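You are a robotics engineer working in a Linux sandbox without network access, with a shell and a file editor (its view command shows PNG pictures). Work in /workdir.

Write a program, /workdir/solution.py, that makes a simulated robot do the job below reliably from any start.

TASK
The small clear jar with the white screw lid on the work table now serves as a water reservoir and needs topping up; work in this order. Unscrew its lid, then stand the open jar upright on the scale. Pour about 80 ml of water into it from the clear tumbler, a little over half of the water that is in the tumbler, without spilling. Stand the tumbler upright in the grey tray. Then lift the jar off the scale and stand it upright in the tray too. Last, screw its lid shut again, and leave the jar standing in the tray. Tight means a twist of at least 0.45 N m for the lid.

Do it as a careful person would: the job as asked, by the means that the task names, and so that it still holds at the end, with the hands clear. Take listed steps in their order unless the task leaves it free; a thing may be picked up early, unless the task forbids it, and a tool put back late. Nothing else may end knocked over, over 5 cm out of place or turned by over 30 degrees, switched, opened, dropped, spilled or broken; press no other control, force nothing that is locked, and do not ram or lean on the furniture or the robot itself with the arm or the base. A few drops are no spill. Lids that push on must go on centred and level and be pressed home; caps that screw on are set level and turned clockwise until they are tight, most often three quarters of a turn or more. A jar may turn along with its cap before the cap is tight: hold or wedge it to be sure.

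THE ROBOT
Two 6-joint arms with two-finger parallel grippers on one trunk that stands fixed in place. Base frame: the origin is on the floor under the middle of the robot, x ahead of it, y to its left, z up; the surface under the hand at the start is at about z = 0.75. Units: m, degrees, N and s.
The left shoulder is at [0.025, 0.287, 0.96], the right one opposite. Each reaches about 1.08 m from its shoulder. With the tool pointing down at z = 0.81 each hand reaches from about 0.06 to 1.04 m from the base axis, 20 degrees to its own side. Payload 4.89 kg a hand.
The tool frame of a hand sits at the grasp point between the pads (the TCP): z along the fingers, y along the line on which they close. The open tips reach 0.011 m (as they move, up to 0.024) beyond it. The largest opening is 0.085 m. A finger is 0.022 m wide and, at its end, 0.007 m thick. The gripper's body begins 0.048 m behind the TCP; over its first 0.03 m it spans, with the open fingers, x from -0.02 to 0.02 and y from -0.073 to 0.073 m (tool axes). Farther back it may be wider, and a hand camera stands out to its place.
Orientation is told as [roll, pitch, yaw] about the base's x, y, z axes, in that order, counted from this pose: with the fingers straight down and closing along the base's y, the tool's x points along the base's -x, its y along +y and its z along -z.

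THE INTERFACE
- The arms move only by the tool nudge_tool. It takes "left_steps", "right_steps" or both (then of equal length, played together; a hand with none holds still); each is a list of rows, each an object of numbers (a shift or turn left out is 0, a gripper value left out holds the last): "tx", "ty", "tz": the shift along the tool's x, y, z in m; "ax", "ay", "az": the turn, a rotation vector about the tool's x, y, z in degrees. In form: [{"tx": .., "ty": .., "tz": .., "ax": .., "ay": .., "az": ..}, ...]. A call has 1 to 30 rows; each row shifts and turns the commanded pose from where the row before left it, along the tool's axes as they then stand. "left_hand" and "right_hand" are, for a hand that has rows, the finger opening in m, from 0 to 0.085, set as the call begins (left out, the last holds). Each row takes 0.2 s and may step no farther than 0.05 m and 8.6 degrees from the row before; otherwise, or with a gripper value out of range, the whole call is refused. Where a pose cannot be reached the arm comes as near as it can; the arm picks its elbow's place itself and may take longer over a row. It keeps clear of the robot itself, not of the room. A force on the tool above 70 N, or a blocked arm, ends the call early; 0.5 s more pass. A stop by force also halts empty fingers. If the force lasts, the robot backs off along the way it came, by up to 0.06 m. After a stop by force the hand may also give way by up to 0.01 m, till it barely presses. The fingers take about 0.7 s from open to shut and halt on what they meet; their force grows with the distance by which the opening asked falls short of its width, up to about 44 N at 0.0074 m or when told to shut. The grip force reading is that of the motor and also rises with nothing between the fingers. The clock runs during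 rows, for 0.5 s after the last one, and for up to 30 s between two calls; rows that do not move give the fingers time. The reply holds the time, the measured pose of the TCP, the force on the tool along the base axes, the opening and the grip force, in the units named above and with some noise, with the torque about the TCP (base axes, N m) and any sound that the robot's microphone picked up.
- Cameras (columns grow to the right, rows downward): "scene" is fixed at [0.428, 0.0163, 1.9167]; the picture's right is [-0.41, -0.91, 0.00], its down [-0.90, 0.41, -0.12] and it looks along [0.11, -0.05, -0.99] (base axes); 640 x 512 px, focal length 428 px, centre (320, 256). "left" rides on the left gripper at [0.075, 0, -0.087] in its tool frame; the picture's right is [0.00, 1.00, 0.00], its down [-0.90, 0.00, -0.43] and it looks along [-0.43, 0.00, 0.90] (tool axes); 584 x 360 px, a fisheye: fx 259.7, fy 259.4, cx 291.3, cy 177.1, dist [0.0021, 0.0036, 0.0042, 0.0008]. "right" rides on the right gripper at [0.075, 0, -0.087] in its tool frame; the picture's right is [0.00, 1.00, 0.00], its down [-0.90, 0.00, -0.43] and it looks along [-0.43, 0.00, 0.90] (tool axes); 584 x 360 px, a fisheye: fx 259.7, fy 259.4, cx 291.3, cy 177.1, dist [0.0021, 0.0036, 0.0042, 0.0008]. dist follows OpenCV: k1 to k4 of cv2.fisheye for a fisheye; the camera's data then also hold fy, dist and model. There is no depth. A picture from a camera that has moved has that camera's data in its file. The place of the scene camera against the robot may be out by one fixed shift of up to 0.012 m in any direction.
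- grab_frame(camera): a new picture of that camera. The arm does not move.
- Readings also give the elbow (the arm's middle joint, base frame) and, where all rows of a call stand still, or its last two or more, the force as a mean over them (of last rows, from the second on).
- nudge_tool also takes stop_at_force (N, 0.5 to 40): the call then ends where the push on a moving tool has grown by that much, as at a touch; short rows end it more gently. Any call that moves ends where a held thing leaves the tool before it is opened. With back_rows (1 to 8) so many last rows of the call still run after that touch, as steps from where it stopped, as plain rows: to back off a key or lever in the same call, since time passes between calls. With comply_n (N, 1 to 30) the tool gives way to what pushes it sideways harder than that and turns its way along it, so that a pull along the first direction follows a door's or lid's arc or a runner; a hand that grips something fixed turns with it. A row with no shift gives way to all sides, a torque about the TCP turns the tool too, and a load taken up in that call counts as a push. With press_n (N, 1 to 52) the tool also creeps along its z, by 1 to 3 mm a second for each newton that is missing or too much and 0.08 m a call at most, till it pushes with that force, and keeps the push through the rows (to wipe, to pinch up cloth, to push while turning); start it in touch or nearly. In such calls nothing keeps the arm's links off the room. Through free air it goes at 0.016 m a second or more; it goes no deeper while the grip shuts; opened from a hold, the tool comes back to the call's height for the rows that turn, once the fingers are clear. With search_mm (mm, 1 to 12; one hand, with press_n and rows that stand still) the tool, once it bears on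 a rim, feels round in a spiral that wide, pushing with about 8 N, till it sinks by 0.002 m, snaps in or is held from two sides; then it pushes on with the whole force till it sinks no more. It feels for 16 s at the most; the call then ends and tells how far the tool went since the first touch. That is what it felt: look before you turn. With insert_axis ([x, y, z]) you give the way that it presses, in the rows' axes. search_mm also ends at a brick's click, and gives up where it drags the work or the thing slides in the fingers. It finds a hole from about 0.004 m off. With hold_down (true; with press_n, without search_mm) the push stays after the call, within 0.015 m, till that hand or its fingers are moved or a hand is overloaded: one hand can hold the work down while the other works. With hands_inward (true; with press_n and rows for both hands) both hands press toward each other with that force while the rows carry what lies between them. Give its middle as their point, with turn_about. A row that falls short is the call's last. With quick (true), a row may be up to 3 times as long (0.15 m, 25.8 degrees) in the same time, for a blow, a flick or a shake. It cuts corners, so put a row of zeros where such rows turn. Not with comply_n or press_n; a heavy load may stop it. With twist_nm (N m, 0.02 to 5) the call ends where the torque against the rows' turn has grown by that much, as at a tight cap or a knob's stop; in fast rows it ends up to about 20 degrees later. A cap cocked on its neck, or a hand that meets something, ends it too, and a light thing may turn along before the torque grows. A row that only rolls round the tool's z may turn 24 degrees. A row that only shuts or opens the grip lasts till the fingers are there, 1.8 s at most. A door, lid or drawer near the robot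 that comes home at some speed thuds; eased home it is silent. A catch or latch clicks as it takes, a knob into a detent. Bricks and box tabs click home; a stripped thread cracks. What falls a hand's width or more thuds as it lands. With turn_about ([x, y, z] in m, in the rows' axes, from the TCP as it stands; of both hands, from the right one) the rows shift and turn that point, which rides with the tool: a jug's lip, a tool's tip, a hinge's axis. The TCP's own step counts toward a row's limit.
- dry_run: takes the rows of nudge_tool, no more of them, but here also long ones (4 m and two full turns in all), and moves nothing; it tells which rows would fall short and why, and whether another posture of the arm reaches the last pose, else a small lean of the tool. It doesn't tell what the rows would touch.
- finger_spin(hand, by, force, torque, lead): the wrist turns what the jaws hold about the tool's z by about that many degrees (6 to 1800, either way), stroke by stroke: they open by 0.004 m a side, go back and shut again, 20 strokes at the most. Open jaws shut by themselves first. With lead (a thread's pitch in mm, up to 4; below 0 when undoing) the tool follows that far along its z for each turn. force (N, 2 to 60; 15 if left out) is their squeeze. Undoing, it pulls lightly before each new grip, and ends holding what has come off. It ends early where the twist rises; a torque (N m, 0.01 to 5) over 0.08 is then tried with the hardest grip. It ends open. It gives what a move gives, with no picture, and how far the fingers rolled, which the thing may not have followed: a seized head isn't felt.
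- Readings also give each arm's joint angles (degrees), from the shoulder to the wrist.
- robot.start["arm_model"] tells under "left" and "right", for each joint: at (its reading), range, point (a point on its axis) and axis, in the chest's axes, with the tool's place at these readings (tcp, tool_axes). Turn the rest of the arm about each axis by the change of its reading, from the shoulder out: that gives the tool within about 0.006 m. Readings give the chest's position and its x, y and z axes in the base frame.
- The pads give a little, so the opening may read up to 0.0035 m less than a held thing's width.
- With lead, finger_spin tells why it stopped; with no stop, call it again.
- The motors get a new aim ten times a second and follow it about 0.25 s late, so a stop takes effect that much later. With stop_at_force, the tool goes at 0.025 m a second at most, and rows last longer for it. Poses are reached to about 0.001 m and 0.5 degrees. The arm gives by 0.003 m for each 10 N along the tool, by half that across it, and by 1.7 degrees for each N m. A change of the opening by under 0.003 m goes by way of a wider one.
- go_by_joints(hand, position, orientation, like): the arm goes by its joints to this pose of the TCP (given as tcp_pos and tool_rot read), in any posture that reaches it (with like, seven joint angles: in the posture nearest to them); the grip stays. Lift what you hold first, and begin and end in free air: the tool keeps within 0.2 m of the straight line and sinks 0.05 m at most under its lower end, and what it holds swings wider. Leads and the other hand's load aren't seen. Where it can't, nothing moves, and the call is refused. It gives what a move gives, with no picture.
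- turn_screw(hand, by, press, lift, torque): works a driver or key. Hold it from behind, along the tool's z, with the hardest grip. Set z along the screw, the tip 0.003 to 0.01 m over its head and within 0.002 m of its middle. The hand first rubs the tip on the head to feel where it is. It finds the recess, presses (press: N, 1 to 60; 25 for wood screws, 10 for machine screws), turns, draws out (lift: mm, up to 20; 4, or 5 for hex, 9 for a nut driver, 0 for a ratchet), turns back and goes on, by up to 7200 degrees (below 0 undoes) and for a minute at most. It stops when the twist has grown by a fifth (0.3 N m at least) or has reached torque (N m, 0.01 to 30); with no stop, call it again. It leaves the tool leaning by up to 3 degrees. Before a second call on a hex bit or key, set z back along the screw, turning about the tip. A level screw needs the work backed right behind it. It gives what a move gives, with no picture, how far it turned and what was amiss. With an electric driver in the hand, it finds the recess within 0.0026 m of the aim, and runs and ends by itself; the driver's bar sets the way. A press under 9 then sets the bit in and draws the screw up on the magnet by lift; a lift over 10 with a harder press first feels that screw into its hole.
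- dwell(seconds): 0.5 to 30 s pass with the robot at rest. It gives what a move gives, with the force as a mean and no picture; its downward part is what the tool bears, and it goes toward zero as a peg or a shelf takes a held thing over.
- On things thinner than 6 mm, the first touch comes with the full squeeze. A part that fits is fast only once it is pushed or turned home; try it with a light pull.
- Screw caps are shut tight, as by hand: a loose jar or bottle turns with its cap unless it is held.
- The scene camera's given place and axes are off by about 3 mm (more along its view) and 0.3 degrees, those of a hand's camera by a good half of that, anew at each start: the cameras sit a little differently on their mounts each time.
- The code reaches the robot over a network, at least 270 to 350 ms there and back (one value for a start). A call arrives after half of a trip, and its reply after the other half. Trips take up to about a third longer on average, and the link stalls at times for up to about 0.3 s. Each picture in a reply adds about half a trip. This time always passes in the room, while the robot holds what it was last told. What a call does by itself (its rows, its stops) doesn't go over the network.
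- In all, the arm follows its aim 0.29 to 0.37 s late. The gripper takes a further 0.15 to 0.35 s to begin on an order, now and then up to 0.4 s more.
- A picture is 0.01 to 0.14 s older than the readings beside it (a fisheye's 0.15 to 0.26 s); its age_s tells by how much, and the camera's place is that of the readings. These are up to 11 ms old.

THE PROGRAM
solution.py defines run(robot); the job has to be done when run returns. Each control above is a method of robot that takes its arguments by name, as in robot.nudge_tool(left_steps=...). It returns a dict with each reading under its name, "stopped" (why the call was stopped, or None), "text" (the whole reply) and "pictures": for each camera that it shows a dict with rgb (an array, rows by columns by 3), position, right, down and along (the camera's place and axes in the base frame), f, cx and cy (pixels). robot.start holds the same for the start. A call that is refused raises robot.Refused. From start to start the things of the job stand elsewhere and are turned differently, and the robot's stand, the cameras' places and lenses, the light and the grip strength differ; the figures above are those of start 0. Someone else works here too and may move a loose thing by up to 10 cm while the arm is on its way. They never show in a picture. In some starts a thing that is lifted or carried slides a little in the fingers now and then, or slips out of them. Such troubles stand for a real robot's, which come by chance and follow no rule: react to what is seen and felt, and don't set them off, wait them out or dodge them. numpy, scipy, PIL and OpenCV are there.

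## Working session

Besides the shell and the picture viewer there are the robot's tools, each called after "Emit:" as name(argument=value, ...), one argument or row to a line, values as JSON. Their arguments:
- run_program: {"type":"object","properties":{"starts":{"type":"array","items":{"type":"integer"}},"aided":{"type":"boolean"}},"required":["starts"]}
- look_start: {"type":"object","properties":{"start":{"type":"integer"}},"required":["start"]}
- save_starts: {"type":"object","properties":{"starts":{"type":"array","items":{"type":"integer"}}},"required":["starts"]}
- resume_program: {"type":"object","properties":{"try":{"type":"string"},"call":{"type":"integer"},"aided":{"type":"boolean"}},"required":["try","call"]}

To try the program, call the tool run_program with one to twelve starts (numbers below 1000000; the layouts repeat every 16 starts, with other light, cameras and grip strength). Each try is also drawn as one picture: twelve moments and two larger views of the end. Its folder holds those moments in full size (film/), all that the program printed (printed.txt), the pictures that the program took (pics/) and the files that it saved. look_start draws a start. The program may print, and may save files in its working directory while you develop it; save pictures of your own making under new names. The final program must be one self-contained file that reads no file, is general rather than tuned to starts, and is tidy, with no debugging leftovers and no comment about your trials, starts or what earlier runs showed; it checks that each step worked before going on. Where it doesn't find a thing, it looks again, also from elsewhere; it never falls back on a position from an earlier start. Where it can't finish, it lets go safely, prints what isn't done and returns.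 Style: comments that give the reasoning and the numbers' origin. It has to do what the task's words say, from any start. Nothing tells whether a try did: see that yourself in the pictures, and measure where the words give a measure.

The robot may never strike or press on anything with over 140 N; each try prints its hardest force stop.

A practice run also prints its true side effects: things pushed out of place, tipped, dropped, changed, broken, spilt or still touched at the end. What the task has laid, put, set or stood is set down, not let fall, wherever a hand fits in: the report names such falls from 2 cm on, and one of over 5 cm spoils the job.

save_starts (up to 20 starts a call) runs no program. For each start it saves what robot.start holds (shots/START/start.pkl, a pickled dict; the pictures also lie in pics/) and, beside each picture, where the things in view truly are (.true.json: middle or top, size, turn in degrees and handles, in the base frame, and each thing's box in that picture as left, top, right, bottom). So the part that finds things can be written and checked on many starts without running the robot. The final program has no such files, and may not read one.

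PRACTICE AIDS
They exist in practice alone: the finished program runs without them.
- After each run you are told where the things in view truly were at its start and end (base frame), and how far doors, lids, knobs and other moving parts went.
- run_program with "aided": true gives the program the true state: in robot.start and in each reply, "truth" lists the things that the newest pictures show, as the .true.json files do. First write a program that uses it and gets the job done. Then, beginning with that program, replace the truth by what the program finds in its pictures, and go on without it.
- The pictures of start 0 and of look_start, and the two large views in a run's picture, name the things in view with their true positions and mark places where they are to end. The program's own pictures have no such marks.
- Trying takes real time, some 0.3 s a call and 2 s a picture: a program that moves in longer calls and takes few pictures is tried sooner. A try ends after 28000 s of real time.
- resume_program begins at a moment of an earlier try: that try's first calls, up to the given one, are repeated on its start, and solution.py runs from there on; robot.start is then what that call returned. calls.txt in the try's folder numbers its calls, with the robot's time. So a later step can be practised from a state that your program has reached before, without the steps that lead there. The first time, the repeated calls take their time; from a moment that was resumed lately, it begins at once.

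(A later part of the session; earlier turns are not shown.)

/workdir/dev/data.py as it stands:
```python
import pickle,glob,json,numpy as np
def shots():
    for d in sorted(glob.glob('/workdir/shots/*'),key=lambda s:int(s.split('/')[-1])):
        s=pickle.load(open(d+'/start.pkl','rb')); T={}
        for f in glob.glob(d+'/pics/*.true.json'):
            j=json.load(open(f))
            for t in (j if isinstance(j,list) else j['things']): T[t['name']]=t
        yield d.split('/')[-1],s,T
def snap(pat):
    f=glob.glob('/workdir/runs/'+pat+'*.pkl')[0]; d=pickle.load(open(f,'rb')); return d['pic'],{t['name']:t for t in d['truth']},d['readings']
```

```bash
cd /workdir; cat src/50_job.py
```

```text
# ----------------------------------------------------------------------------------------------------------------
# The job
# ----------------------------------------------------------------------------------------------------------------

WANTED, ENOUGH = 80, 72               # g of water: asked for, and within a tenth of that
BRIMMING, PER_DEGREE = 48.0, 4.8      # the tilt at which the water reaches the tumbler's lip; g for each degree more
READY = 42.0                          # the tilt at which the tumbler waits over the jar
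HOVER = 0.03                          # the lid comes and goes this far over its seat, 0.021 over the neck
TIGHT = 0.7                           # N m: well over the 0.45 asked for, and no more than the lid had at first


class Job(Hands):
    """The steps. Each can be run again after a slip, and goes on from what is done by then."""

    def __init__(self, robot):
        super().__init__(robot)
        self.bare = None                          # spots on the table with nothing on them
        self.lid_is_loose = False
        self.tare, self.brimming = None, BRIMMING

    def survey(self):
        """Each thing is sought where a hand can work with it, the scale with its display toward the robot."""
        pictures = self.robot.start["pictures"]
        views = [View(pictures["scene"])]
        for arm in self.arms:
            arm.mount = camera_mount(pictures[arm.side], arm.p, arm.R)
            views.append(View(pictures[arm.side], arm.p + arm.R @ arm.mount))
        self.bare = bare_spots(views, grid(np.arange(0.38, 0.63, 0.02), np.arange(-0.26, 0.35, 0.02)))
        ranges = [(0.5, 1.08), (-0.3, 0.35), (-90, 90)]
        tray = self.hunt("tray", TRAY.search, ranges, 0.012, 0.7, lambda pose: True, views)
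        scale = self.hunt("scale", SCALE.search, ranges, 0.012, 0.7, lambda pose: norm((pose - tray)[:2]) > 0.15, views)
        self.flats = {TRAY: np.r_[tray[:2], (tray[2] + 90) % 180 - 90], SCALE: scale}
        for thing in (self.jar, self.tumbler):
            self.hunt_for(thing, [(0.32, 0.8), (-0.55, 0.4)], views)

    def spots(self, home):
        """The bare spots that are a hand's width from all that stands on the table, the nearest to home first."""
        self.check_scene()
        feet = [at(xy, TABLE) for xy in self.bare if self.footing(xy)[2] == TABLE
                and all(norm(xy - t.place()[0][:2]) > 0.14 for t in self.loose() if t.arm.held is not t)]
        return sorted(feet, key=lambda foot: norm(foot[:2] - home))

    def take_for_work(self, thing, home, will_do):
        """Take a vessel so that will_do(foot, R). If it stands too close to the robot or to another thing for that,
        first move it to a bare spot near home."""
        self.take(thing)
        if will_do(thing.foot, thing.arm.R):
            return
        for foot in self.spots(home)[:60:3]:
            R = self.best_grip(thing, foot)
            if R is not None and any(will_do(foot, self.best_grip(thing, foot, slant)) for slant in thing.slants[:-1]):
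                self.stand(thing, lambda: foot, R)
                if not will_do(thing.foot, thing.arm.R):
                    self.release(thing)
                    self.take(thing)
                return
        raise Trouble(f"there is no room to work with the {thing.name}")

    # ---- the lid ----

    def strokes(self, foot, obstacles):
        """How the left hand can turn the lid of a jar at foot: the lean and the two end azimuths of its longest
        stroke, a degree of lean counting as 0.7 of stroke. The stroke's length comes first in the result."""
        best = -np.inf, None
        for lean in self.lid.slants:
            first = None
            for azimuth in Lid.azimuths:
                R = from_above(azimuth, lean)
                p = self.lid.grip_point(foot + LID_LOOSE * UP, R)
                shape, lifted = self.left.shape(p, R, 0.074, bend=16), self.left.shape(p + HOVER * UP, R, bend=5)
                free = shape is not None and lifted is not None and gap(shape, obstacles) > 0
                first = None if not free else azimuth if first is None else first
                if first is not None and azimuth - first >= 30 and azimuth - first - 0.7 * lean > best[0]:
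                    best = azimuth - first - 0.7 * lean, (lean, first, azimuth)
        return best

    def strokes_if(self, foot, R):
        """The same, were the right hand to hold the jar at foot with the axes R."""
        shape = None if R is None else self.right.shape(self.jar.grip_point(foot, R), R, self.jar.width, bend=14)
        if shape is None:
            return -np.inf, None
        return self.strokes(foot, np.vstack([placed(shape, np.zeros(3), margin=0.009),
                                             self.tumbler.balls(*self.tumbler.place(), 0.008)]))

    def planned_strokes(self):
        plan = self.strokes(self.jar.place()[0], self.tall(self.left, self.jar))[1]
        if plan is None:
            raise Trouble("the left hand has no room to turn the lid")
        return plan

    def grip_lid(self, bottom, R):
        """Shut the left hand, which is open round the lid or over it, on the lid that is on the jar."""
        p = self.lid.grip_point(bottom, R)
        if norm(p - self.left.p) > 0.005:
            self.left.move(p, R, step=0.012)
        self.left.settle(p, R)
        if not self.close_on(self.lid, bottom):
            raise Trouble("the fingers did not find the lid on the jar")

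    def next_stroke(self, azimuth, lean):
        """Let go of the lid, swing round it to this azimuth and take it again."""
        bottom, self.left.held = self.lid.place()[0], None
        self.left.grip(0.073)
        p, R = self.left.p, self.left.R
        back = azimuth - self.azimuth()
        self.left.follow(lambda s: (p, turn(UP, s * back) @ R), spin=8.4)
        self.grip_lid(at(self.jar.place()[0], bottom[2]), from_above(azimuth, lean))

    def azimuth(self):
        """That of the left hand while it works from above."""
        return (bearing(self.left.R[:, 1]) + 120) % 360 - 210

    def lid_on_jar(self):
        """Where the right hand's camera sees the lid's lower edge on the jar, or None if the jar is open. The lid
        scores over 0.4, the bare neck under 0.15."""
        view, top = self.right.look(), self.jar.place()[0] + 0.112 * UP
        ranges = near(top[:2], 0.012) + [(top[2] - 0.009, top[2] + 0.009)]
        score, bottom = search(view, partial(LID.rate, view), ranges, (0.0015,) * 3, top)[0]
        return bottom if score > 0.22 else None

    def reach_for_lid(self, bottom, R):
        self.lid.foot = None
        self.travel(self.left, self.lid.grip_point(bottom, R) + HOVER * UP, R)
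        self.grip_lid(bottom, R)

    def undo(self, lean, low, high):
        """Turn the held lid anticlockwise till a light pull takes it off the held jar."""
        left, turned = self.left, 0
        # The thread is three quarters of a turn long; three turns allow for fingers that slide on the lid.
        while turned < 1080:
            self.lid_is_loose |= turned > 300
            if self.lid_is_loose:
                before = left.p
                if not left.touch(0.008 * UP, force=7, step=0.002):
                    left.move(before + HOVER * UP, step=0.008)
                    return
                left.move(before)
            if self.azimuth() > low + 5:
                self.next_stroke(low, lean)
            # It breaks away within 15 degrees, and is given time for that.
            gently = 0 if turned else 15
            left.follow(left.screw(self.jar.place()[0], gently), spin=2.5)
            left.follow(left.screw(self.jar.place()[0], high - low - gently), spin=8.4)
            turned += high - low
        raise Trouble("the lid does not come off")

    def open_jar(self):
        """Unscrew the lid and lay it on a bare spot on the left, out of the way of the right arm."""
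        if not self.lid_is_loose:
            if self.left.p[1] < 0.3:
                self.make_way(self.left)
            self.take_for_work(self.jar, (0.55, -0.1), lambda foot, R: self.strokes_if(foot, R)[0] >= 100)
        bottom = self.lid_on_jar()
        if bottom is None and not self.lid_is_loose:
            raise Slipped(self.jar)
        if bottom is not None:
            lean, low, high = self.planned_strokes()
            self.lid.slant = lean
            self.reach_for_lid(bottom, from_above(low, lean))
            self.undo(lean, low, high)
        self.jar.model = OPEN_JAR
        if self.left.held:
            plans = ((foot, self.best_grip(self.lid, foot)) for foot in self.spots((0.48, 0.2)))
            foot, R = next((plan for plan in plans if plan[1] is not None), (None, None))
            self.put(self.lid, lambda: foot, R)
        elif not self.sight(self.lid, self.left.look()):
            self.hunt_for(self.lid, near(self.lid.foot[:2], 0.3))

    # ---- the water ----

    def jar_to_scale(self):
        self.take_posture(self.left, True)
        self.take(self.jar)
        pan = self.on(SCALE, PAN_X, 0, SCALE_TOP)
        self.put(self.jar, lambda: pan, self.best_grip(self.jar, pan))

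    def weigh(self):
        """Read the scale with the right hand's camera, from the right, where the left hand never comes. None if
        it can be read from none of three places."""
        pose = np.r_[self.on(SCALE, DISPLAY_X, 0, 0)[:2], self.flats[SCALE][2]]
        for azimuth, dip in ((50, 20), (35, 30), (65, 30)):
            p, R = at(pose, SCALE_TOP + 0.047) - 0.04 * heading(azimuth), from_side(azimuth, dip)
            if norm(self.right.p - p) > 0.005:
                if not self.way(self.right, p, R):
                    continue
                self.travel(self.right, p, R)
            grams = read_display(self.right.look(), pose)
            if grams is not None:
                return grams
        return None

    def pouring_pose(self, azimuth, tilt, past=-0.004, over=None):
        """The left hand's pose with the tumbler tilted, and its lip past the middle of the jar's mouth and over it.
        It tilts 50 degrees to the right of the fingers, which keeps the wrist off the table and the camera off the
        jar. The stream carries up to 0.02 forward, so the lip stays a little short of the middle, and it is as low
        as lets the wall clear the neck by 6 mm."""
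        if over is None:
            over = 0.006 + (NECK_R + past) / np.tan(np.radians(tilt))
        toward = heading(azimuth - 50)
        p, R = self.tumbler.carried_to(-TUMBLER_H * UP - TUMBLER_R * toward, from_side(azimuth, self.tumbler.slant))
        tip = turn(np.cross(UP, toward), tilt)
        return self.jar.foot + (JAR_H + over) * UP + past * toward + tip @ p, tip @ R

    def tilting(self, azimuth):
        """The path from upright beside the jar to ready over it."""
        return lambda s: self.pouring_pose(azimuth, READY * s, -0.055 + 0.051 * s ** 1.5, 0.05 - 0.018 * s ** 3)

    def dip(self, azimuth, grams):
        """Tip the tumbler and bring it back so that about grams run out. A trickle clings to the glass and a gush
        shoots past the jar, so the flow is started and cut briskly and held at about 50 g a second between: 2 degrees
        a row, with the tilt 5.7 degrees ahead of what has run out. The least that goes over cleanly is 10 g."""
        def ramp(a, b, step):
            return np.linspace(a, b, 1 + int(np.ceil(abs(b - a) / step)))[1:]
        knee = self.brimming + 8
        peak = max(knee, self.brimming + 5.7 + grams / PER_DEGREE)
        tilts = np.r_[ramp(READY, knee, 7.5), ramp(knee, peak, 2.1), ramp(peak, READY, 8)]
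        self.brimming = peak - 5.7
        self.left.play(rows_through([(self.left.p, self.left.R)] + [self.pouring_pose(azimuth, t) for t in tilts]))

    def pour(self):
        """The first dip is meant to give all of it; the scale tells whether more is needed."""
        left, tumbler = self.left, self.tumbler
        self.make_way(self.right)
        self.take_for_work(tumbler, (0.52, 0.12), lambda foot, R: R is not None and dip_of(R) < 20)
        self.check_scene()
        azimuth = next((a for a in (-35, -45, -25, -55, -15) if all(
            left.shape(*pose) is not None for pose in (self.tilting(a)(0), self.pouring_pose(a, 78)))), None)
        if azimuth is None:
            raise Trouble("the left hand cannot pour into the jar where it stands")
        beside = at(self.jar.foot - 0.14 * heading(azimuth - 50), CARRY), from_side(azimuth, tumbler.slant)
        self.travel(left, *tumbler.carried_to(*beside), step=0.03)
        grams = self.weigh()
        if not self.sight(self.jar, self.right.look()) or self.jar.foot[2] != SCALE_TOP:
            self.jar_to_scale()
            grams = self.weigh()
        if self.brimming == BRIMMING:
            self.tare = grams
        self.check_seat(tumbler)
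        tilting = self.tilting(azimuth)
        left.follow(straight(left.p, left.R, *tilting(0)), tilting, step=0.015, spin=5)
        left.settle(*tilting(1), 0.0015)
        if self.brimming == BRIMMING:
            self.dip(azimuth, WANTED)
            grams = self.weigh()
        # With less than half of it in the jar the water has gone astray, and more would only follow it.
        for _ in range(2):
            if None not in (grams, self.tare) and WANTED / 2 < grams - self.tare < ENOUGH:
                self.dip(azimuth, min(WANTED - (grams - self.tare), 25))
                grams = self.weigh()
        left.follow(straight(left.p, left.R, *tilting(1)), lambda s: tilting(1 - s),
                    straight(*tilting(0), *tumbler.carried_to(*beside)), step=0.015, spin=5)
        print("The scale could not be read; the water was measured by the tilt alone." if None in (grams, self.tare)
              else f"Poured {grams - self.tare} ml of {WANTED}.")

    # ---- the tray ----

    def sight_tray(self, view):
        score, pose = TRAY.search(view, near(self.flats[TRAY], 0.018), 0.003)[0]
        if score > 0.22:
            self.flats[TRAY] = pose

    def tumbler_to_tray(self):
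        """It goes to the tray's left end, 0.013 from the rim, which leaves most room for the work on the jar."""
        self.take(self.tumbler)
        self.check_scene()
        where = partial(self.on, TRAY, -0.02, 0.072, TRAY_FLOOR)
        self.sight_tray(self.put(self.tumbler, where, self.best_grip(self.tumbler, where()), self.sight_tray))

    def jar_to_tray(self):
        """It goes along the tray's near side, 0.010 from the rim, to where the left hand gets the longest strokes."""
        self.take_posture(self.left, False)
        self.take(self.jar, self.jar.slants[:2])
        plans = []
        for along in (-0.035, -0.055, -0.075):
            foot = self.on(TRAY, -0.031, along, TRAY_FLOOR)
            for azimuth in (30, 35, 40, 45):
                R = self.best_grip(self.jar, foot, azimuths=[azimuth])
                plans.append((self.strokes_if(foot, R)[0], foot, R))
        _, foot, R = max(plans, key=lambda plan: plan[0])
        self.put(self.jar, lambda: foot, R, leave=False)

    def lay_lid_on(self, R):
        """Bring the held lid down over the neck. It drops on only within 1.5 mm; off that it stays on the rim,
        9 mm higher, and the hand then feels round for the neck."""
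        left, lid = self.left, self.lid
        for _ in range(3):
            self.travel(left, *lid.carried_to(self.jar.place()[0] + (LID_LOOSE + HOVER) * UP, R), step=0.03)
            self.check_seat(lid)
            self.check_seat(self.jar)
            foot, axis = self.jar.place()
            over = lid.carried_to(foot + (JAR_H + 0.004) * axis, R)
            left.move(*over, step=0.01)
            left.settle(*over, 0.0006)
            left.touch(-0.02 * UP, force=4)
            if lid.place()[0][2] - foot[2] > LID_LOOSE + 0.003:
                left.play([{}], press_n=8, search_mm=4, insert_axis=(-UP @ left.R).tolist())
            if lid.place()[0][2] - foot[2] < LID_LOOSE + 0.003:
                return
            left.move(left.p + 0.02 * UP, step=0.008)
        raise Trouble("the lid does not go over the neck")

    def tighten(self, lean, low, high):
        """Turn the lid clockwise, briskly till the twist rises, then by degrees: from there it grows by 0.03 N m a
        degree. Tells if it got tight."""
        left, turned, near_end = self.left, 0, False
        while turned < 720:
            start, centre = self.azimuth(), self.jar.place()[0]
            if start - low < 8:
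                self.next_stroke(high, lean)
                continue
            if near_end:
                left.follow(left.screw(centre, -np.clip((TIGHT + 0.05 - left.twist) / 0.04, 3, 8)), spin=3)
                if left.twist > TIGHT - 0.05:
                    return True
                near_end = left.twist > 0.1
            else:
                near_end = left.follow(left.screw(centre, low - start), spin=6, twist_nm=0.25) is not None
            turned += max(start - self.azimuth(), 20)
        return False

    def shut_jar(self):
        """A lid that has gone on askew gets stiff while it still sits high; it is then undone and laid on anew."""
        left, lid, jar = self.left, self.lid, self.jar
        lean, low, high = self.planned_strokes()
        R, bottom = from_above(high, lean), self.lid_on_jar()
        if bottom is None:
            self.take(lid, [lean])
        self.take(jar)
        for again in range(3):
            if bottom is not None:
                self.reach_for_lid(bottom, R)
            if again:
                self.undo(lean, low, high)
            if again or bottom is None or bottom[2] - jar.place()[0][2] > LID_LOOSE + 0.003:
                self.lay_lid_on(R)
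            tight = self.tighten(lean, low, high)
            left.held, lid.foot = None, None
            left.grip(0.076)
            left.move(left.p + HOVER * UP, step=0.012)
            self.make_way(left)
            bottom = self.lid_on_jar()
            if bottom is None:
                raise Trouble("the lid is not to be seen on the jar")
            if tight and bottom[2] - jar.place()[0][2] < LID_SHUT + 0.003:
                jar.model = SHUT_JAR
                return
        raise Trouble("the lid does not get tight")

    def leave_jar(self):
        self.release(self.jar)
        if not self.sight(self.jar, self.right.look()) or self.jar.foot[2] != TRAY_FLOOR:
            raise Trouble("the jar does not stand in the tray")
        self.make_way(self.right)

    # ---- the whole ----

    def attempt(self, step):
        for _ in range(5):
            try:
                return step()
            except Slipped as slip:
                print(f"The {slip.args[0].name} slipped; taking it again.")
                self.lower_and_release(slip.args[0])
        raise Trouble("things keep slipping from the fingers")

    def run(self):
        steps = {"find the things": self.survey, "unscrew the lid": self.open_jar,
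                 "stand the jar on the scale": self.jar_to_scale, "pour the water": self.pour,
                 "stand the tumbler in the tray": self.tumbler_to_tray, "stand the jar in the tray": self.jar_to_tray,
                 "screw the lid shut": self.shut_jar, "leave the jar in the tray": self.leave_jar}
        for k, step in enumerate(steps.values()):
            try:
                self.attempt(step)
            except (Trouble, self.robot.Refused) as trouble:
                print(f"Stopped: {trouble}. Not done: {', '.join(list(steps)[k:])}.")
                for arm in self.arms:
                    if arm.held:
                        self.lower_and_release(arm.held)
                return
        print("Done.")


def run(robot):
    Job(robot).run()
```

```bash
cd /workdir; cat src/30_sight.py src/35_models.py
```

```text
# ----------------------------------------------------------------------------------------------------------------
# Sight. The things are clear or white on a white table, so they are found by their outlines: a model's edges are
# projected into the picture, and the pose wins at which the picture has edges that run the same way.
# ----------------------------------------------------------------------------------------------------------------

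def blurred(image, sigma):
    return cv2.GaussianBlur(image, (0, 0), sigma)


class View:
    """A picture with its camera, and maps of its edges and tones."""

    def __init__(self, picture, eye=None):
        self.picture = picture
        self.axes = np.array([picture[k] for k in ("right", "down", "along")], float)
        self.eye = np.array(picture["position"] if eye is None else eye, float)
        # On a log scale an edge counts the same in light and in shade; the 30 keeps the grain of dark parts down.
        image = blurred(np.log(picture["rgb"].astype(np.float32) + 30), 0.7)
        grey = image.mean(2)
        table = grey > np.percentile(grey, 90) - 0.3
        gx, gy = (cv2.Sobel(image, cv2.CV_32F, a, 1 - a) / 8 for a in (1, 0))
        energy = (gx * gx + gy * gy).sum(2)
        floor = 3 * np.median(energy[table]) + 2e-5
        # The direction is kept as a doubled angle, so that light-on-dark and dark-on-light count alike. Each edge
        # is scaled to the strongest one next to it, so that a faint one counts as much as a bold one, and to the
        # slope that is left after a wide blur, which puts down soft shadows.
        soft = (blurred(gx, 4.0) ** 2 + blurred(gy, 4.0) ** 2).sum(2)
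        scale = cv2.dilate(energy, np.ones((5, 5))) + floor + 3 * soft
        # Tones count from the table's: lid and table are alike, and the tray is 0.35 to 0.55 darker.
        tint = image - np.median(image[table], 0)
        pale = np.clip((0.3 - np.ptp(tint, axis=2)) / 0.1, 0, 1) * np.clip((tint.mean(2) + 0.8) / 0.2, 0, 1)
        dark_line = cv2.morphologyEx(grey, cv2.MORPH_BLACKHAT, np.ones((9, 9)))
        self.maps = {"edges": np.dstack([(gx * gx - gy * gy).sum(2), 2 * (gx * gy).sum(2)]) / scale[..., None],
                     "blank": pale / (1 + energy / (floor + 5e-4)),
                     "grey": np.clip(2 - np.abs(tint.mean(2) + 0.45) / 0.17, 0.5, 1),
                     "dark line": cv2.dilate(np.clip(dark_line / 0.15, 0, 1), np.ones((3, 3)))}
        self.softened = {}

    def pixels(self, points):
        """Column and row of points in the base frame, counted from the middle of the first pixel."""
        c = self.picture
        x, y, z = np.moveaxis((points - self.eye) @ self.axes.T, -1, 0)
        if c.get("model") == "fisheye":
            r = np.hypot(x, y) + 1e-9
            angle = np.minimum(np.arctan2(r, z), 1.5)
            gain = angle * np.polyval(np.r_[c["dist"][::-1], 1], angle * angle) / r
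        else:
            gain = 1 / z
        return c["cx"] - 0.5 + c["f"] * gain * x, c["cy"] - 0.5 + c.get("fy", c["f"]) * gain * y

    def sample(self, name, u, v, blur):
        if (name, blur) not in self.softened:
            self.softened[name, blur] = blurred(np.float32(self.maps[name]), blur)
        return cv2.remap(self.softened[name, blur], np.float32(u), np.float32(v), cv2.INTER_LINEAR)

    def tone(self, name, points, blur):
        return self.sample(name, *self.pixels(points), blur if blur > 1 else 0.4)

    def agreement(self, points, tangents, thickness, blur):
        """For each model point, about -1 to 1: how well an edge in the picture runs along its tangent. A point in
        the middle of a rod looks for the edge at the rod's side."""
        u, v = self.pixels(points)
        u2, v2 = self.pixels(points + 0.001 * tangents)
        length = np.hypot(u2 - u, v2 - v) + 1e-9
        nx, ny = (v2 - v) / length, (u - u2) / length
        aside = thickness * self.picture["f"] / np.linalg.norm(points - self.eye, axis=-1)
        edges = self.sample("edges", u + aside * nx, v + aside * ny, blur) * np.hypot(1, blur / 1.1)
        return edges[..., 0] * (nx * nx - ny * ny) + edges[..., 1] * 2 * nx * ny


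def grid(*ticks):
    return np.stack(np.meshgrid(*ticks, indexing="ij"), -1).reshape(-1, len(ticks))


def near(pose, reach):
    """Ranges round a place, and round a yaw as far as moves an edge 0.1 m from the middle by reach."""
    return [(v - r, v + r) for v, r in zip(pose, (reach, reach, 600 * reach))]


def climb(score, start, steps, halvings):
    """Go uphill from start over a star of neighbours, halving the steps at each top. Gives the score and the top."""
    star = grid(*[[0, -1, 1]] * len(start)) * steps
    for _ in range(halvings):
        for _ in range(8):
            scores = score(start + star)
            start = start + star[scores.argmax()]
            if scores.argmax() == 0:
                break
        star = star / 2
    return float(scores.max()), start


def search(view, score, ranges, steps, middle, keep=8):
    """Try a grid of poses, climb from its best peaks, and give them as (score, pose), the best first.
    score(poses, blur) rates poses; the blur is matched to the grid's step as it looks at the point middle, so
    that no peak falls through."""
    ticks = [np.arange(low, high + step / 2, step) for (low, high), step in zip(ranges, steps)]
    poses = grid(*ticks)
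    pixels_a_step = steps[0] * view.picture["f"] / norm(middle - view.eye)
    blur = float(np.clip(np.round(0.9 * pixels_a_step) / 2, 0.8, 4.0))
    coarse = np.concatenate([score(part, blur) for part in np.array_split(poses, 1 + len(poses) // 2000)])
    cube = coarse.reshape([len(t) for t in ticks])
    peaks = np.flatnonzero(cube == ndimage.maximum_filter(cube, 3))
    found = []
    for pose in poses[peaks[np.argsort(-coarse[peaks])[:keep]]]:
        _, pose = climb(lambda p: score(p, blur), pose, np.array(steps) / 2, 2)
        found.append(climb(lambda p: score(p, 0.8), pose, np.array(steps) / 4, 4))
    return sorted(found, key=lambda f: -f[0])


def arc(radius, height, count, span=360.0, thickness=0.0):
    """Part of a level circle on a vessel, its middle facing the camera.
    Rows: radius, height, angle, side (0 here), thickness."""
    angles = np.radians(span) * ((np.arange(count) + 0.5) / count - 0.5)
    return np.array([[radius, height, a, 0, thickness] for a in angles])


def walls(low, high, count):
    """The two silhouette lines of a vessel (side 1 and -1), between two (radius, height)."""
    return np.array([[r, h, 0, side, 0] for r, h in np.linspace(low, high, count) for side in (1, -1)])


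class Round:
    """The looks of a round thing: its size, its edges, and places at which it shows a certain tone. A score of
    sure lies between what it gets in a close picture (0.3 to 0.5) and what anything else gets."""

    def __init__(self, radius, height, sure, edges, tone=None, tone_at=np.zeros((0, 5))):
        self.radius, self.height, self.sure = radius, height, sure
        self.rows, self.count, self.tone = np.vstack(edges + [tone_at]), sum(map(len, edges)), tone

    def rate(self, view, feet, blur, axes=UP):
        """How well it fits the picture, for many places of its foot."""
        radius, height, angle, side, thickness = self.rows.T
        axes = np.broadcast_to(axes, feet.shape)
        toward = view.eye - feet
        toward -= axes * (toward * axes).sum(1, keepdims=True)
        distance = np.linalg.norm(toward, axis=1, keepdims=True) + 1e-9
        u, w, axes = (toward / distance)[:, None], np.cross(axes, toward / distance)[:, None], axes[:, None]
        angle = (angle + side * np.arccos(np.minimum(radius / distance, 1)))[..., None]
        points = feet[:, None] + radius[:, None] * (np.cos(angle) * u + np.sin(angle) * w) + height[:, None] * axes
        tangents = np.where(side[:, None] == 0, np.cos(angle) * w - np.sin(angle) * u, axes)
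        n = self.count
        score = view.agreement(points[:, :n], tangents[:, :n], thickness[:n], blur).mean(1)
        return score * view.tone(self.tone, points[:, n:], blur).mean(1) if self.tone else score

    def search(self, view, ranges, step, floor):
        """Where it stands upright; a pose is (x, y), and floor(poses) tells the height of what it stands on."""
        return search(view, lambda xy, blur: self.rate(view, np.c_[xy, floor(xy)], blur),
                      ranges, (step, step), at(np.mean(ranges, 1), TABLE + self.height / 2))

    def search_held(self, view, foot, axis, p, R):
        """Where it is in a hand at (p, R), near the given foot and axis. Between two flat pads it can only slide
        along the tool's x and z and swivel about its y. Gives the score, the foot and the axis."""
        def placed(poses):
            swivel = Rotation.from_rotvec(np.radians(poses[:, 2:]) * R[:, 1])
            return p + swivel.apply(foot - p) + poses[:, :2] @ R.T[::2], swivel.apply(axis)

        def rate(poses, blur):
            feet, axes = placed(poses)
            return self.rate(view, feet, blur, axes)
        fits = (search(view, rate, [(-0.002, 0.002), (-0.002, 0.002), (-2, 2)], (0.001, 0.001, 2.0), p, 1)[0],
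                search(view, rate, [(-0.02, 0.02), (-0.02, 0.02), (-24, 24)], (0.002, 0.002, 4.0), p, 4)[0])
        # It is taken to have slid only if that fits clearly better.
        score, pose = fits[fits[1][0] > fits[0][0] + 0.04]
        return score, *(v[0] for v in placed(pose[None]))


def line(a, b, count):
    """Points on a straight edge. Rows: the point and its tangent."""
    a, b = np.array(a, float), np.array(b, float)
    return np.c_[np.linspace(a, b, count), np.tile((b - a) / norm(b - a), (count, 1))]


def rectangle(half, z, count, x=0.0):
    """The four sides of a level rectangle, without its rounded corners."""
    a, b = 0.8 * np.array(half)
    return np.vstack([side for s in (1, -1) for side in (line([x + s * half[0], -b, z], [x + s * half[0], b, z], count),
                                                         line([x - a, s * half[1], z], [x + a, s * half[1], z], count))])


class Flat:
    """The looks of a low thing with straight edges, whose pose is (x, y, yaw)."""

    def __init__(self, edges, tone=None, tone_at=np.zeros((0, 6))):
        self.rows, self.count, self.tone = np.vstack(edges + [tone_at]), sum(map(len, edges)), tone

    def rate(self, view, poses, blur):
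        c, s = np.cos(np.radians(poses[:, 2:])), np.sin(np.radians(poses[:, 2:]))
        points, tangents = (np.stack([c * x - s * y, s * x + c * y, z + 0 * c], -1)
                            for x, y, z in (self.rows.T[:3], self.rows.T[3:]))
        points[..., :2] += poses[:, None, :2]
        n = self.count
        score = view.agreement(points[:, :n], tangents[:, :n], 0.0, blur).mean(1)
        return score * view.tone(self.tone, points[:, n:], blur).mean(1) if self.tone else score

    def search(self, view, ranges, step):
        return search(view, lambda poses, blur: self.rate(view, poses, blur), ranges, (step, step, 600 * step),
                      at(np.mean(ranges, 1), TABLE))


# The edges that each thing shows, measured in close pictures; heights count from its foot.
LID_EDGES = np.vstack([arc(0.0303, 0.0155, 28), arc(0.0305, 0.0, 8, 150), walls((0.0307, 0.004), (0.0307, 0.012), 2)])
LID_TOP = np.vstack([arc(0.02, 0.0155, 8), arc(0.008, 0.0155, 4)])
ON_JAR = np.array([0, LID_SHUT, 0, 0, 0])
BODY_EDGES = [walls((0.0361, 0.012), (0.0361, 0.085), 7), arc(0.034, 0.004, 5, 140),
              arc(0.0362, 0.0505, 5, 140), arc(0.032, 0.0937, 4, 140)]                     # the label's two edges
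BEAD_EDGES = [arc(0.029, 0.1034, 24, thickness=s * 0.00145) for s in (1, -1)]              # the ring under the thread
RIM_EDGES = [arc(TUMBLER_R, 0.0914, 20, thickness=s * 0.0008) for s in (1, -1)]
GLASS_EDGES = [walls((0.0362, 0.008), (0.0394, 0.08), 7), arc(0.0363, 0.003, 6, 140)]
LID = Round(LID_R, LID_H, 0.2, [LID_EDGES], "blank", LID_TOP)
SHUT_JAR = Round(JAR_R, LID_SHUT + LID_H, 0.18, BODY_EDGES + [LID_EDGES + ON_JAR], "blank", LID_TOP + ON_JAR)
OPEN_JAR = Round(JAR_R, JAR_H, 0.25, BODY_EDGES + BEAD_EDGES)
TUMBLER = Round(TUMBLER_R, TUMBLER_H, 0.18, RIM_EDGES + GLASS_EDGES, "dark line", arc(TUMBLER_R, 0.0914, 20))
DISPLAY = Flat([rectangle(DISPLAY_HALF, SCALE_TOP, 10)])
SCALE = Flat([rectangle(SCALE_HALF, SCALE_TOP, 8), rectangle(DISPLAY_HALF, SCALE_TOP, 2, DISPLAY_X)])
TRAY = Flat([rectangle(TRAY_HALF, TRAY_RIM, 7), rectangle(TRAY_HALF - 0.003, TRAY_FLOOR, 4)],
            "grey", rectangle(TRAY_HALF / 2, TRAY_FLOOR, 3))

# The edges of the open fingers that a hand's own camera sees, in the tool frame.
FINGER_EDGES = np.vstack([edge for s in (1, -1) for edge in (
    line([0.011, s * 0.0445, -0.022], [0.011, s * 0.0445, 0.004], 6),
    line([0.011, s * 0.04975, -0.022], [0.011, s * 0.04975, 0.004], 6),
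    line([-0.011, s * 0.0432, -0.02], [-0.011, s * 0.0432, 0.003], 6),
    line([0.008, s * 0.0425, 0.0096], [-0.008, s * 0.0425, 0.0096], 6),
    line([0.011, s * 0.0435, 0.0078], [0.011, s * 0.0485, 0.0078], 4))])

# The display's digits at 1 mm a character, averaged from close pictures of it.
FONT = """
....++++.......+++.......+++++......+++++.........+++....++++++++.....++++.....++++++++....+++++......+++++...
..+#####+.....+###+....++#####+....#######+......+###+..+#######+...+######...+########+..+######+...+#####+..
.+##+++##+..+#####+....+##++###+..+##++####......####+..+##+...+....###++##+...+++++###+.+##+.+###..+##+++##+.
.+##...+##..+++###+...+##+...##+..+#+...###.....+####+..+##........+##...+++........+##..###...+##+.##+...+##.
.##+...+##.....+##+.....+....###........+##....+#####+..+##........##+.............+##+..###...+##+.##+...+##+
.##+...+##+....+##+.........+##+.......+##+....##++##+..+###+#++...##+++++.........###...+##+..##+.+##+...+##+
+##+...+##+....+##+.........###+.....+###+....+#+.+##+..########+..########+......+##+....+######...###...+##+
.##+...+##+....+##+.......+###+......+###+...+#+..+##+..+##+++###+.###+++###......##+.....+######+..+###++###+
.##+...+##+....+##+......+###+........++##+..##+..+##+........+##+.###...+##+....+##+....+##+..###...+#######+
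.##+...+##+....+##+.....+###+...........+##++###++####+........###.##+...+##+....###....+##+...+##+....++.+##+
.###...+##.....+##+....+##+.......++....+##+###########.......+##+.##+...+##+...+##+....+##+...+###.......+##.
.+##+..###.....+##+....###+......+###...+##+.+++++###+..+##+..+##+.+##+..+##+...+##+.....##+...+##+.+#+...##+.
..###+###+..+++####++.+####+++++..+########.......+##+..+###+###+...###+###+....+##+.....+##+++###..+###+###+.
..+#####+...+########++#########+..+######+.......+##+...+#####+....+#####+.....+##+......+######+...+#####+..
....+++......+++++++...+++..+++......+++............+......+++.........+++.......++.........+++........+++....
"""
DIGITS = np.hsplit(np.array([[".+#".index(c) for c in row] for row in FONT.split()], float), 10)


def camera_mount(picture, p, R):
    """Where a hand's camera truly sits, in the tool frame, from how it sees its own open fingers. The given place
    is off by up to 4 mm, and the lid has to meet the neck within about 1 mm."""
    view = View(picture)
    points, tangents = p + FINGER_EDGES[:, :3] @ R.T, FINGER_EDGES[:, 3:] @ R.T

    def rate(errors, blur):
        return view.agreement(points - (errors @ R.T)[:, None], tangents, 0.0, blur).mean(1)
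    score, error = search(view, rate, [(-0.006, 0.006)] * 3, (0.001,) * 3, p, 3)[0]
    return (view.eye - p) @ R + (error if score > 0.45 else 0)


def locate(find, views, ranges, step, enough, allowed):
    """The pose of a thing that may be hidden in some of the views, or None. find is its model's search. One view's
    best guesses are tried in all of them, and the two best scores must add up to enough. The scene camera, which
    comes first, is up to 0.016 off, so a hand's camera gives the pose if it sees the thing nearly as well."""
    for first in views:
        found = []
        for guess in [pose for _, pose in find(first, ranges, step) if allowed(pose)][:3]:
            scores, poses = zip(*[find(view, near(guess, 0.016), 0.004)[0] for view in views])
            found.append((sum(sorted(scores)[-2:]), poses[np.argmax((scores[0] - 0.1,) + scores[1:])]))
        score, pose = max(found, key=lambda f: f[0], default=(0, None))
        if score > enough:
            return pose
    return None


def bare_spots(views, spots):
    """Those spots round which some view shows nothing but table, out to 0.06."""
    disc = np.array([r * heading(a) for r in (0.012, 0.024, 0.036, 0.048, 0.06) for a in range(0, 360, 10)])
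    points = np.c_[spots, np.full(len(spots), TABLE)][:, None] + disc
    blank = np.max([view.tone("blank", points, 0.8) for view in views], 0)
    return spots[np.percentile(blank, 2, axis=1) > 0.6]


def read_display(view, pose):
    """The three digits in the display that lies near this pose, or None. Their cells are 11.2 mm apart."""
    score, (x, y, yaw) = DISPLAY.search(view, near(pose, 0.018), 0.003)[0]
    grey = np.float32(view.picture["rgb"].mean(2))
    cell = grid(np.linspace(0.009, -0.005, 15), np.linspace(0.005, -0.005, 11), [0.0])
    shifts = grid(np.linspace(-0.001, 0.001, 5), np.linspace(-0.001, 0.001, 5), [0.0])
    font = np.array([(d - d.mean()).ravel() / norm(d - d.mean()) for d in DIGITS])
    number = 0
    for middle in (0.0201, 0.0089, -0.0023):
        points = at((x, y), SCALE_TOP) + (cell + shifts[:, None] + [0, middle, 0]) @ turn(UP, yaw).T
        ink = -cv2.remap(grey, *map(np.float32, view.pixels(points)), cv2.INTER_LINEAR)
        ink -= ink.mean(1, keepdims=True)
        likeness = (ink @ font.T / (np.linalg.norm(ink, axis=1, keepdims=True) + 1e-9)).max(0)
        if score < 0.35 or likeness.max() < 0.7:      # a display scores about 0.7, and the right digit over 0.8
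            return None
        number = 10 * number + int(likeness.argmax())
    return number
```

```bash
cd /workdir; cat src/90_debug.py dev/mock.py dev/mk.sh dev/t3.py dev/lib.py; nproc; free -g
```

```text
# ---- development only ----
import pickle, json, time
np.set_printoptions(precision=4, suppress=True, linewidth=200)
DBG = dict(n=0, t=0.0, job=None)
def _r(v, k=4):
    return None if v is None else np.round(np.asarray(v, float), k).tolist()
def log(*a): print(f"[{DBG['n']:3d} {DBG['t']:5.1f}]", *a)
class Spy:
    def __init__(s, robot): s._r = robot; s.start = robot.start; s.Refused = robot.Refused
    def __getattr__(s, name):
        def f(**kw):
            r = getattr(s._r, name)(**kw); DBG['n'] += 1; DBG['t'] = r.get('time', DBG['t'])
            if name == 'grab_frame':
                c = kw['camera']; j = DBG['job']
                pickle.dump(dict(pic=r['pictures'][c], readings=dict(j.left.readings, pictures=None), truth=r.get('truth', []), mount=[a.mount for a in j.arms]), open(f"{DBG['n']:03d}_{c}_.pkl", 'wb'))
                log('PIC', c)
            else:
                for k in ('left', 'right'):
                    if k + '_steps' in kw or kw.get('hand') == k:
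                        o = {a: b for a, b in kw.items() if a not in (k + '_steps', 'position', 'orientation', 'like', 'insert_axis', 'hand')}
                        log(' ', k[0].upper(), len(kw.get(k + '_steps', [])), o or '', 'p', _r(r[k + '_tcp_pos']), 'w', r[k + '_width'], 'F', r[k + '_contact_force'], 'Tz', r[k + '_ft_torque'][2], ('STOP ' + str(r['stopped'])[:70]) if r['stopped'] else '', r.get('sound') or '')
                if 'search_mm' in kw: log(r['text'])
            return r
        return f
def _wrap(cls, name, show):
    old = getattr(cls, name)
    def new(s, *a, **k):
        t = time.process_time(); r = old(s, *a, **k); log(name, show(s, a, r), 'cpu %.1f' % (time.process_time() - t)); return r
    setattr(cls, name, new)
_wrap(Round, 'search_held', lambda s, a, r: (round(r[0], 2), 'foot', _r(r[1]), 'shift', _r(r[1] - a[1]), 'lean', _r(np.degrees(r[2][:2]), 1)))
_rs = Round.search
def _search(s, *a, **k):
    r = _rs(s, *a, **k); DBG.setdefault('fits', []).append((round(r[0][0], 2), _r(r[0][1]))); return r
Round.search = _search
def _fits():
    return DBG.pop('fits', [])[-4:]
_wrap(Hands, 'sight', lambda s, a, r: (a[0].name, r, _r(a[0].foot), _fits()[-2:]))
_wrap(Hands, 'hunt', lambda s, a, r: (a[0], _r(r), _fits() and ''))
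_wrap(Hands, 'check_scene', lambda s, a, r: ([_r(v) for v in s.flats.values()], _fits()))
_wrap(Job, 'lid_on_jar', lambda s, a, r: (_r(r), 'jar', _r(s.jar.place()[0])))
_wrap(Hands, 'choose_grip', lambda s, a, r: (a[0].name, a[0].slant, round(bearing(r[:, 1]) - 90)))
_wrap(Job, 'weigh', lambda s, a, r: r)
_wrap(Job, 'planned_strokes', lambda s, a, r: r)
_wrap(Job, 'sight_tray', lambda s, a, r: _r(s.flats[TRAY]))
_wrap(Job, 'lay_lid_on', lambda s, a, r: _r(s.lid.place()[0] - s.jar.place()[0]))
_wrap(Job, 'tighten', lambda s, a, r: r)
MODELS = dict(SHUT_JAR=SHUT_JAR, OPEN_JAR=OPEN_JAR, TUMBLER=TUMBLER, LID=LID)
def dump_state(j):
    d = dict(n=DBG['n'], flats=[_r(j.flats[f], 5) for f in (TRAY, SCALE)] if j.flats else None, mounts=[_r(a.mount, 5) for a in j.arms], bare=_r(j.bare),
             things={t.name: dict(foot=_r(t.foot, 5), seat=_r(t.seat, 5), held=t.arm.held is t, slant=t.slant, model=[k for k, v in MODELS.items() if v is t.model][0]) for t in (j.jar, j.tumbler, j.lid)},
             other={k: (v.item() if isinstance(v, np.generic) else v) for k, v in vars(j).items() if v is None or isinstance(v, (bool, int, float, np.generic)) and k != 'bare'})
    json.dump(d, open(f"state_{DBG['n']:03d}.json", 'w'))
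def load_state(j, d):
    A = lambda v: None if v is None else np.array(v)
    DBG['n'] = d['n']; j.flats = {TRAY: A(d['flats'][0]), SCALE: A(d['flats'][1])}; j.bare = A(d['bare'])
    for a, m in zip(j.arms, d['mounts']): a.mount = A(m)
    for t in (j.jar, j.tumbler, j.lid):
        e = d['things'][t.name]; t.foot = A(e['foot']); t.seat = None if e['seat'] is None else tuple(A(e['seat'])); t.model = MODELS[e['model']]; t.slant = e['slant']
        if e['held']: t.arm.held = t
    vars(j).update(d['other'])
RESUME = None
_attempt = Job.attempt
def attempt(s, step):
    global RESUME
    if RESUME:
        if step.__name__ != RESUME[0]: return
        load_state(s, RESUME[1]); RESUME = None
    log('=====', step.__name__); dump_state(s)
    if step.__name__ == DBG.get('stop'): raise Trouble('asked to stop')
    return _attempt(s, step)
Job.attempt = attempt
def run(robot):
    DBG['job'] = Job(Spy(robot)); DBG['job'].run(); log('end')
from lib import *
import lib,time,traceback
class Refused(Exception): pass
class Fake:
    Refused=Refused
    def __init__(s,start,T,rng,move,slip):
        s.start=start; s.r={k:v for k,v in start.items() if k!='pictures'}; s.rng=rng; s.t=0; s.calls=0; s.pics=0
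        s.A={k:Arm(None,s.r,k) for k in('left','right')}
        s.pose={k:(a.p,a.R) for k,a in s.A.items()}; s.flip=dict(left=False,right=False)
        s.foot=dict(jar=at(T[J]['centre'],TABLE),tumbler=at(T['tumbler']['centre'],TABLE)); s.foot['lid']=s.foot['jar']+LID_SHUT*UP
        t=T['print tray']; s.tray=np.r_[t['top'][:2],(t['yaw']+180)%180-90]; s.scale=np.r_[T['kitchen scale pan']['top'][:2],0]-[.018,0,0]
        s.held=dict(left=None,right=None); s.thread=265; s.on=True; s.toMove=set(move); s.slip=slip; s.worst={}; s.events=[]; s.poured=0; s.high=0
    def floor(s,n,f):
        if n=='lid' and norm((f-s.foot['jar'])[:2])<.02: return s.foot['jar'][2]+LID_LOOSE-PITCH*max(s.thread,0)/360
        return s.job.footing(f)[2]
    def pub(s,k):
        p,R=s.pose[k]; s.r[k+'_tcp_pos']=list(p); s.r[k+'_tool_rot']=list(Rotation.from_matrix(R@POINTING_DOWN).as_euler('xyz',degrees=True))
        q=s.A[k].solve(p,R,s.flip[k])
        if q is None or (q[0]<RANGES[:,0]).any() or (q[0]>RANGES[:,1]).any(): raise RuntimeError('unreachable %s %s %s'%(k,p,q and q[0]))
        s.r[k+'_joint angles']=list(np.insert(q[0],2,0))
    def note(s,w,g):
        if g<s.worst.get(w,(9,))[0]: s.worst[w]=(round(g*1000),s.job.step)
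    def check(s,k):
        sh={j:a.present_shape() for j,a in s.A.items()}
        s.note('arms',gap(sh['left'],sh['right'])) if True else 0
        M=dict(jar=(JAR_R,JAR_H),tumbler=(TUMBLER_R,TUMBLER_H),lid=(LID_R,LID_H))
        B={n:placed(upright_balls(*M[n]),f) for n,f in s.foot.items()}
        for n in B:
            if norm((s.foot[n]-s.pose[k][0])[:2])>.069 and not(n=='jar' and s.held[k]=='tumbler' and s.job.step=='pour'):
                g=gap(sh[k],B[n])
                if g*1000<s.worst.get(n,(9e9,))[0]: s.worst[n]=(round(g*1000),s.job.step)
        if s.held[k] in('jar','tumbler') and s.job.step!='pour': s.high=max(s.high,s.foot[s.held[k]][2]-TABLE)
    def note(s,w,g):
        if g*1000<s.worst.get(w,(9e9,))[0]: s.worst[w]=(round(g*1000),s.job.step)
    def nudge_tool(s,stop_at_force=None,twist_nm=None,**kw):
        k='left' if 'left_steps' in kw else 'right'; rows=kw[k+'_steps']; stopped=None; s.calls+=1; s.t+=.85
        assert 1<=len(rows)<=30,len(rows)
        if k+'_hand' in kw:
            w=kw[k+'_hand']; s.t+=.9; s.held[k]=None
            if w==0:
                for t in(s.job.jar,s.job.tumbler,s.job.lid):
                    if t.arm.side==k and norm(t.grip_point(s.foot[t.name],s.pose[k][1])-s.pose[k][0])<.006:
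                        w=t.width; s.held[k]=t.name; s.rel=getattr(s,'rel',{}); s.rel[k]=(s.foot[t.name]-s.pose[k][0])@s.pose[k][1]
            s.r[k+'_width']=w
        for r in rows:
            d=np.array([r.get(c,0) for c in('tx','ty','tz')]); a=np.array([r.get(c,0) for c in('ax','ay','az')])
            assert norm(d)<=.05 and norm(a)<=8.6,(norm(d),norm(a))
            s.t+=max(.2,norm(d)/.025 if stop_at_force else 0)
            p,R=s.pose[k]; s.pose[k]=p+R@d,R@turn(a,1); n=s.held[k]
            if n:
                f=s.pose[k][0]+s.pose[k][1]@s.rel[k]
                if n=='lid' and s.on:
                    s.thread-=(R@a)[2]
                    if s.thread>0 and (R@d)[2]>0 and stop_at_force: s.pose[k]=p,R; stopped='pull'; break
                    if f[2]>s.foot['jar'][2]+.116:
                        assert s.thread<=0,'lid torn off'; s.on=False
                    tw=max(0,(s.thread-243)*.03) if (R@a)[2]<0 else 0; s.r[k+'_ft_torque']=[0,0,tw]
                    if twist_nm and tw>twist_nm: stopped='twist'
                elif f[2]<s.floor(n,f)-.0005:
                    assert stop_at_force,'rammed %s %s'%(n,f)
                    s.pose[k]=s.pose[k][0]+(s.floor(n,f)-f[2])*UP,s.pose[k][1]; f[2]=s.floor(n,f); stopped='touch'
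                    if n=='lid' and f[2]>.85: s.on=True; s.thread=0
                if n=='jar' and s.on: s.foot['lid']=s.foot['lid']+f-s.foot['jar']
                s.foot[n]=f
                if n=='tumbler' and s.job.tumbler.seat and (s.pose[k][1]@s.job.tumbler.seat[1])[2]<.45: s.poured=79
                if s.slip and getattr(s.job,n).seat and .02<f[2]-s.floor(n,f)<.05 and s.rng.random()<.02 and not s.poured==-1 and (s.pose[k][1]@getattr(s.job,n).seat[1])[2]>.99:
                    s.slip-=1; dz=(s.floor(n,f)-f[2])*UP; s.foot[n]=f+dz; s.held[k]=None; s.r[k+'_width']=0.; stopped='left'; s.events.append('slip %s@%s'%(n,s.job.step))
                    if n=='jar' and s.on: s.foot['lid']=s.foot['lid']+dz
                    if n=='lid' and s.foot[n][2]>.85: s.on=True; s.thread=0
            for m in list(s.toMove):
                if norm(s.pose[k][0]-s.foot[m]-.05*UP)<s.trig and k==('right' if m=='jar' else 'left') and s.flip[k]:
                    for _ in range(100):
                        f=s.foot[m]+s.rng.uniform(.04,.1)*heading(s.rng.uniform(0,360)); o=s.foot['jar' if m!='jar' else 'tumbler']
                        if f[0]>.345 and f[1]<s.scale[1]+.25 and norm(f-o)>.11 and norm(f-s.foot['lid'])>.09 and (np.abs((f-s.scale)[:2])>SCALE_HALF+.045).any() and gap(s.A[k].present_shape(),placed(upright_balls(.04,.12),f))>.01:
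                            if m=='jar': s.foot['lid']=s.foot['lid']+f-s.foot[m]
                            s.foot[m]=f; s.events.append('moved %s %s'%(m,np.round(f[:2],2))); break
                    s.toMove.remove(m)
            s.pub(k); s.check(k)
            if stopped: break
        s.pub(k); return dict(s.r,stopped=stopped)
    def go_by_joints(s,hand,position,orientation,like):
        s.t+=4.3; s.calls+=1; s.flip[hand]=like[5]<0; s.pose[hand]=np.array(position),Rotation.from_euler('xyz',orientation,degrees=True).as_matrix()@POINTING_DOWN; s.pub(hand); return dict(s.r,stopped=None)
    def grab_frame(s,camera): s.t+=1.1; s.pics+=1; return dict(pictures={camera:None})
class MJ(Job):
    step=''
    def attempt(s,step): s.step=step.__name__; t=s.robot.t; Job.attempt(s,step); s.times.append(round(s.robot.t-t))
    def survey(s):
        F=s.robot; s.flats={TRAY:F.tray,SCALE:F.scale}; s.jar.foot=F.foot['jar'].copy(); s.tumbler.foot=F.foot['tumbler'].copy(); s.bare=s.B; F.t+=8
        for a in s.arms: a.mount=np.zeros(3)
    def sight(s,t,v):
        f=s.robot.foot[t.name]; ok=norm(f-t.foot)<.125 and f[2]<.8
        if ok: t.foot=s.footing(f)
        return ok
    def hunt_for(s,t,r,v=None):
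        if s.robot.foot[t.name][2]>.8: raise Trouble('hunt')
        t.foot=s.footing(s.robot.foot[t.name]); s.robot.events.append('hunt')
    def check_scene(s): s.robot.t+=2;s.robot.pics+=1
    def check_seat(s,t): t.arm.look()
    def sight_tray(s,v): pass
    def lid_on_jar(s): s.right.look(); return s.robot.foot['lid'].copy() if s.robot.on else None
    def choose_grip(s,t,sl):
        R=Job.choose_grip(s,t,sl); s.plans.append(t.name[0]+str(t.slant)); return R
    def planned_strokes(s,*a):
        r=Job.planned_strokes(s,*a); s.plans.append(r); return r
lib.View=lambda *a:None
BARE=pickle.load(open('bare.pkl','rb'))
def one(n,st,T,seed,move,slip):
    rng=np.random.default_rng(seed); F=Fake(st,T,rng,move,slip); F.trig=rng.uniform(.15,.3); j=MJ(F); F.job=j; j.B=BARE[n]; j.times=[]; j.plans=[]
    lib.read_display=lambda v,p:184+F.poured; out=[]; lib.print=lambda *a:out.append(' '.join(map(str,a)))
    t=time.time()
    try: j.run()
    except Exception as e: out.append('EXC '+j.step+' '+traceback.format_exc()[-250:])
    out=[o for o in out if not o.startswith('Poured 79')]
    print(n.rjust(2),seed,'%3.0fs'%F.t,j.times,'cpu %.0f'%(time.time()-t),F.calls,F.pics,'high %.2f'%F.high,j.plans,{k:v for k,v in F.worst.items() if v[0]<6},F.events,out,flush=True)
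if __name__=='__main__':
    mode=sys.argv[1]; part=int(sys.argv[2])
    for n,st,T in shots():
        if (int(n)%2==part and len(sys.argv)<5 and (int(n)<16 or mode!='plain')) or n in sys.argv[4:]:
            one(n,st,T,int(sys.argv[3])*100+int(n),['jar','tumbler'] if 'move' in mode else [],2 if 'slip' in mode else 0)
export OMP_NUM_THREADS=1; cd /workdir/dev; python mock.py $1 0 $2 > o0.txt 2>&1 & python mock.py $1 1 $2 > o1.txt 2>&1; wait; cat o0.txt o1.txt | sort -n
from mock import *
for n,st,T in shots():
    if n not in sys.argv[1:]: continue
    F=Fake(st,T,np.random.default_rng(0),[],0); j=MJ(F); F.job=j; j.B=BARE[n]; j.plans=[]; j.survey()
    j.make_way(j.left); j.take_posture(j.right,True); print(n,j.jar.foot,j.tumbler.foot)
    for sl in j.jar.slants:
        G=j.grips(j.jar,j.jar.foot,sl); print(sl,[(round(bearing(R[:,2])),bool(j.way(j.right,j.jar.grip_point(j.jar.foot,R)+j.jar.approach(R)[0],R))) for R in G])
        for R in G[:3]:
            w=j.right.swing(j.right.p,j.right.R,j.jar.grip_point(j.jar.foot,R)+j.jar.approach(R)[0],R,0)
            for s in np.linspace(0,1,11): print('   ',np.round(w(s)[0],2),np.round(j.right.solve(*w(s),True)[0]),j.right.shape(*w(s),bend=3) is not None)
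import sys,glob
for f in sorted(glob.glob('/workdir/src/[1-5]*.py')): exec(compile(open(f).read(),f,'exec'))
from data import *
np.set_printoptions(precision=4,suppress=True,linewidth=160)
MOUNT0=dict(left=np.array([.0747,.0025,-.0858]),right=np.array([.0750,-.0005,-.0864]))
def view0(pat):
    pic,T,r=snap(pat); side='left' if '_left_' in glob.glob('/workdir/runs/'+pat+'*.pkl')[0] else 'right'
    a=Arm(None,r,side); return View(pic,a.p+a.R@MOUNT0[side]),T,a
def foot(T,n): return np.array(T[n]['centre'][:2]+[T[n]['foot_top_z'][0]])
J='silica gel jar'
def rv(run,n):
    f=glob.glob('/workdir/runs/%s/%03d_*_.pkl'%(run,n))[0]; d=pickle.load(open(f,'rb')); c=f.split('_')[-2]; T={t['name']:t for t in d['truth']}
    if c=='scene': return View(d['pic']),T,None
    a=Arm(None,d['readings'],c); return View(d['pic'],a.p+a.R@d['mount'][c=='right']),T,a
def show(ims,out='a',cols=2,k=1.5):
    ims=[np.ascontiguousarray(i[...,::-1]) for i in ims]; ims+=[0*ims[0]]*(-len(ims)%cols)
    cv2.imwrite('/workdir/dev/%s.png'%out,cv2.resize(np.vstack([np.hstack(ims[i:i+cols]) for i in range(0,len(ims),cols)]),None,fx=k,fy=k,interpolation=cv2.INTER_CUBIC))
2
               total        used        free      shared  buff/cache   available
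Mem:               3           0           3           0           0           3
Swap:              0           0           0
```

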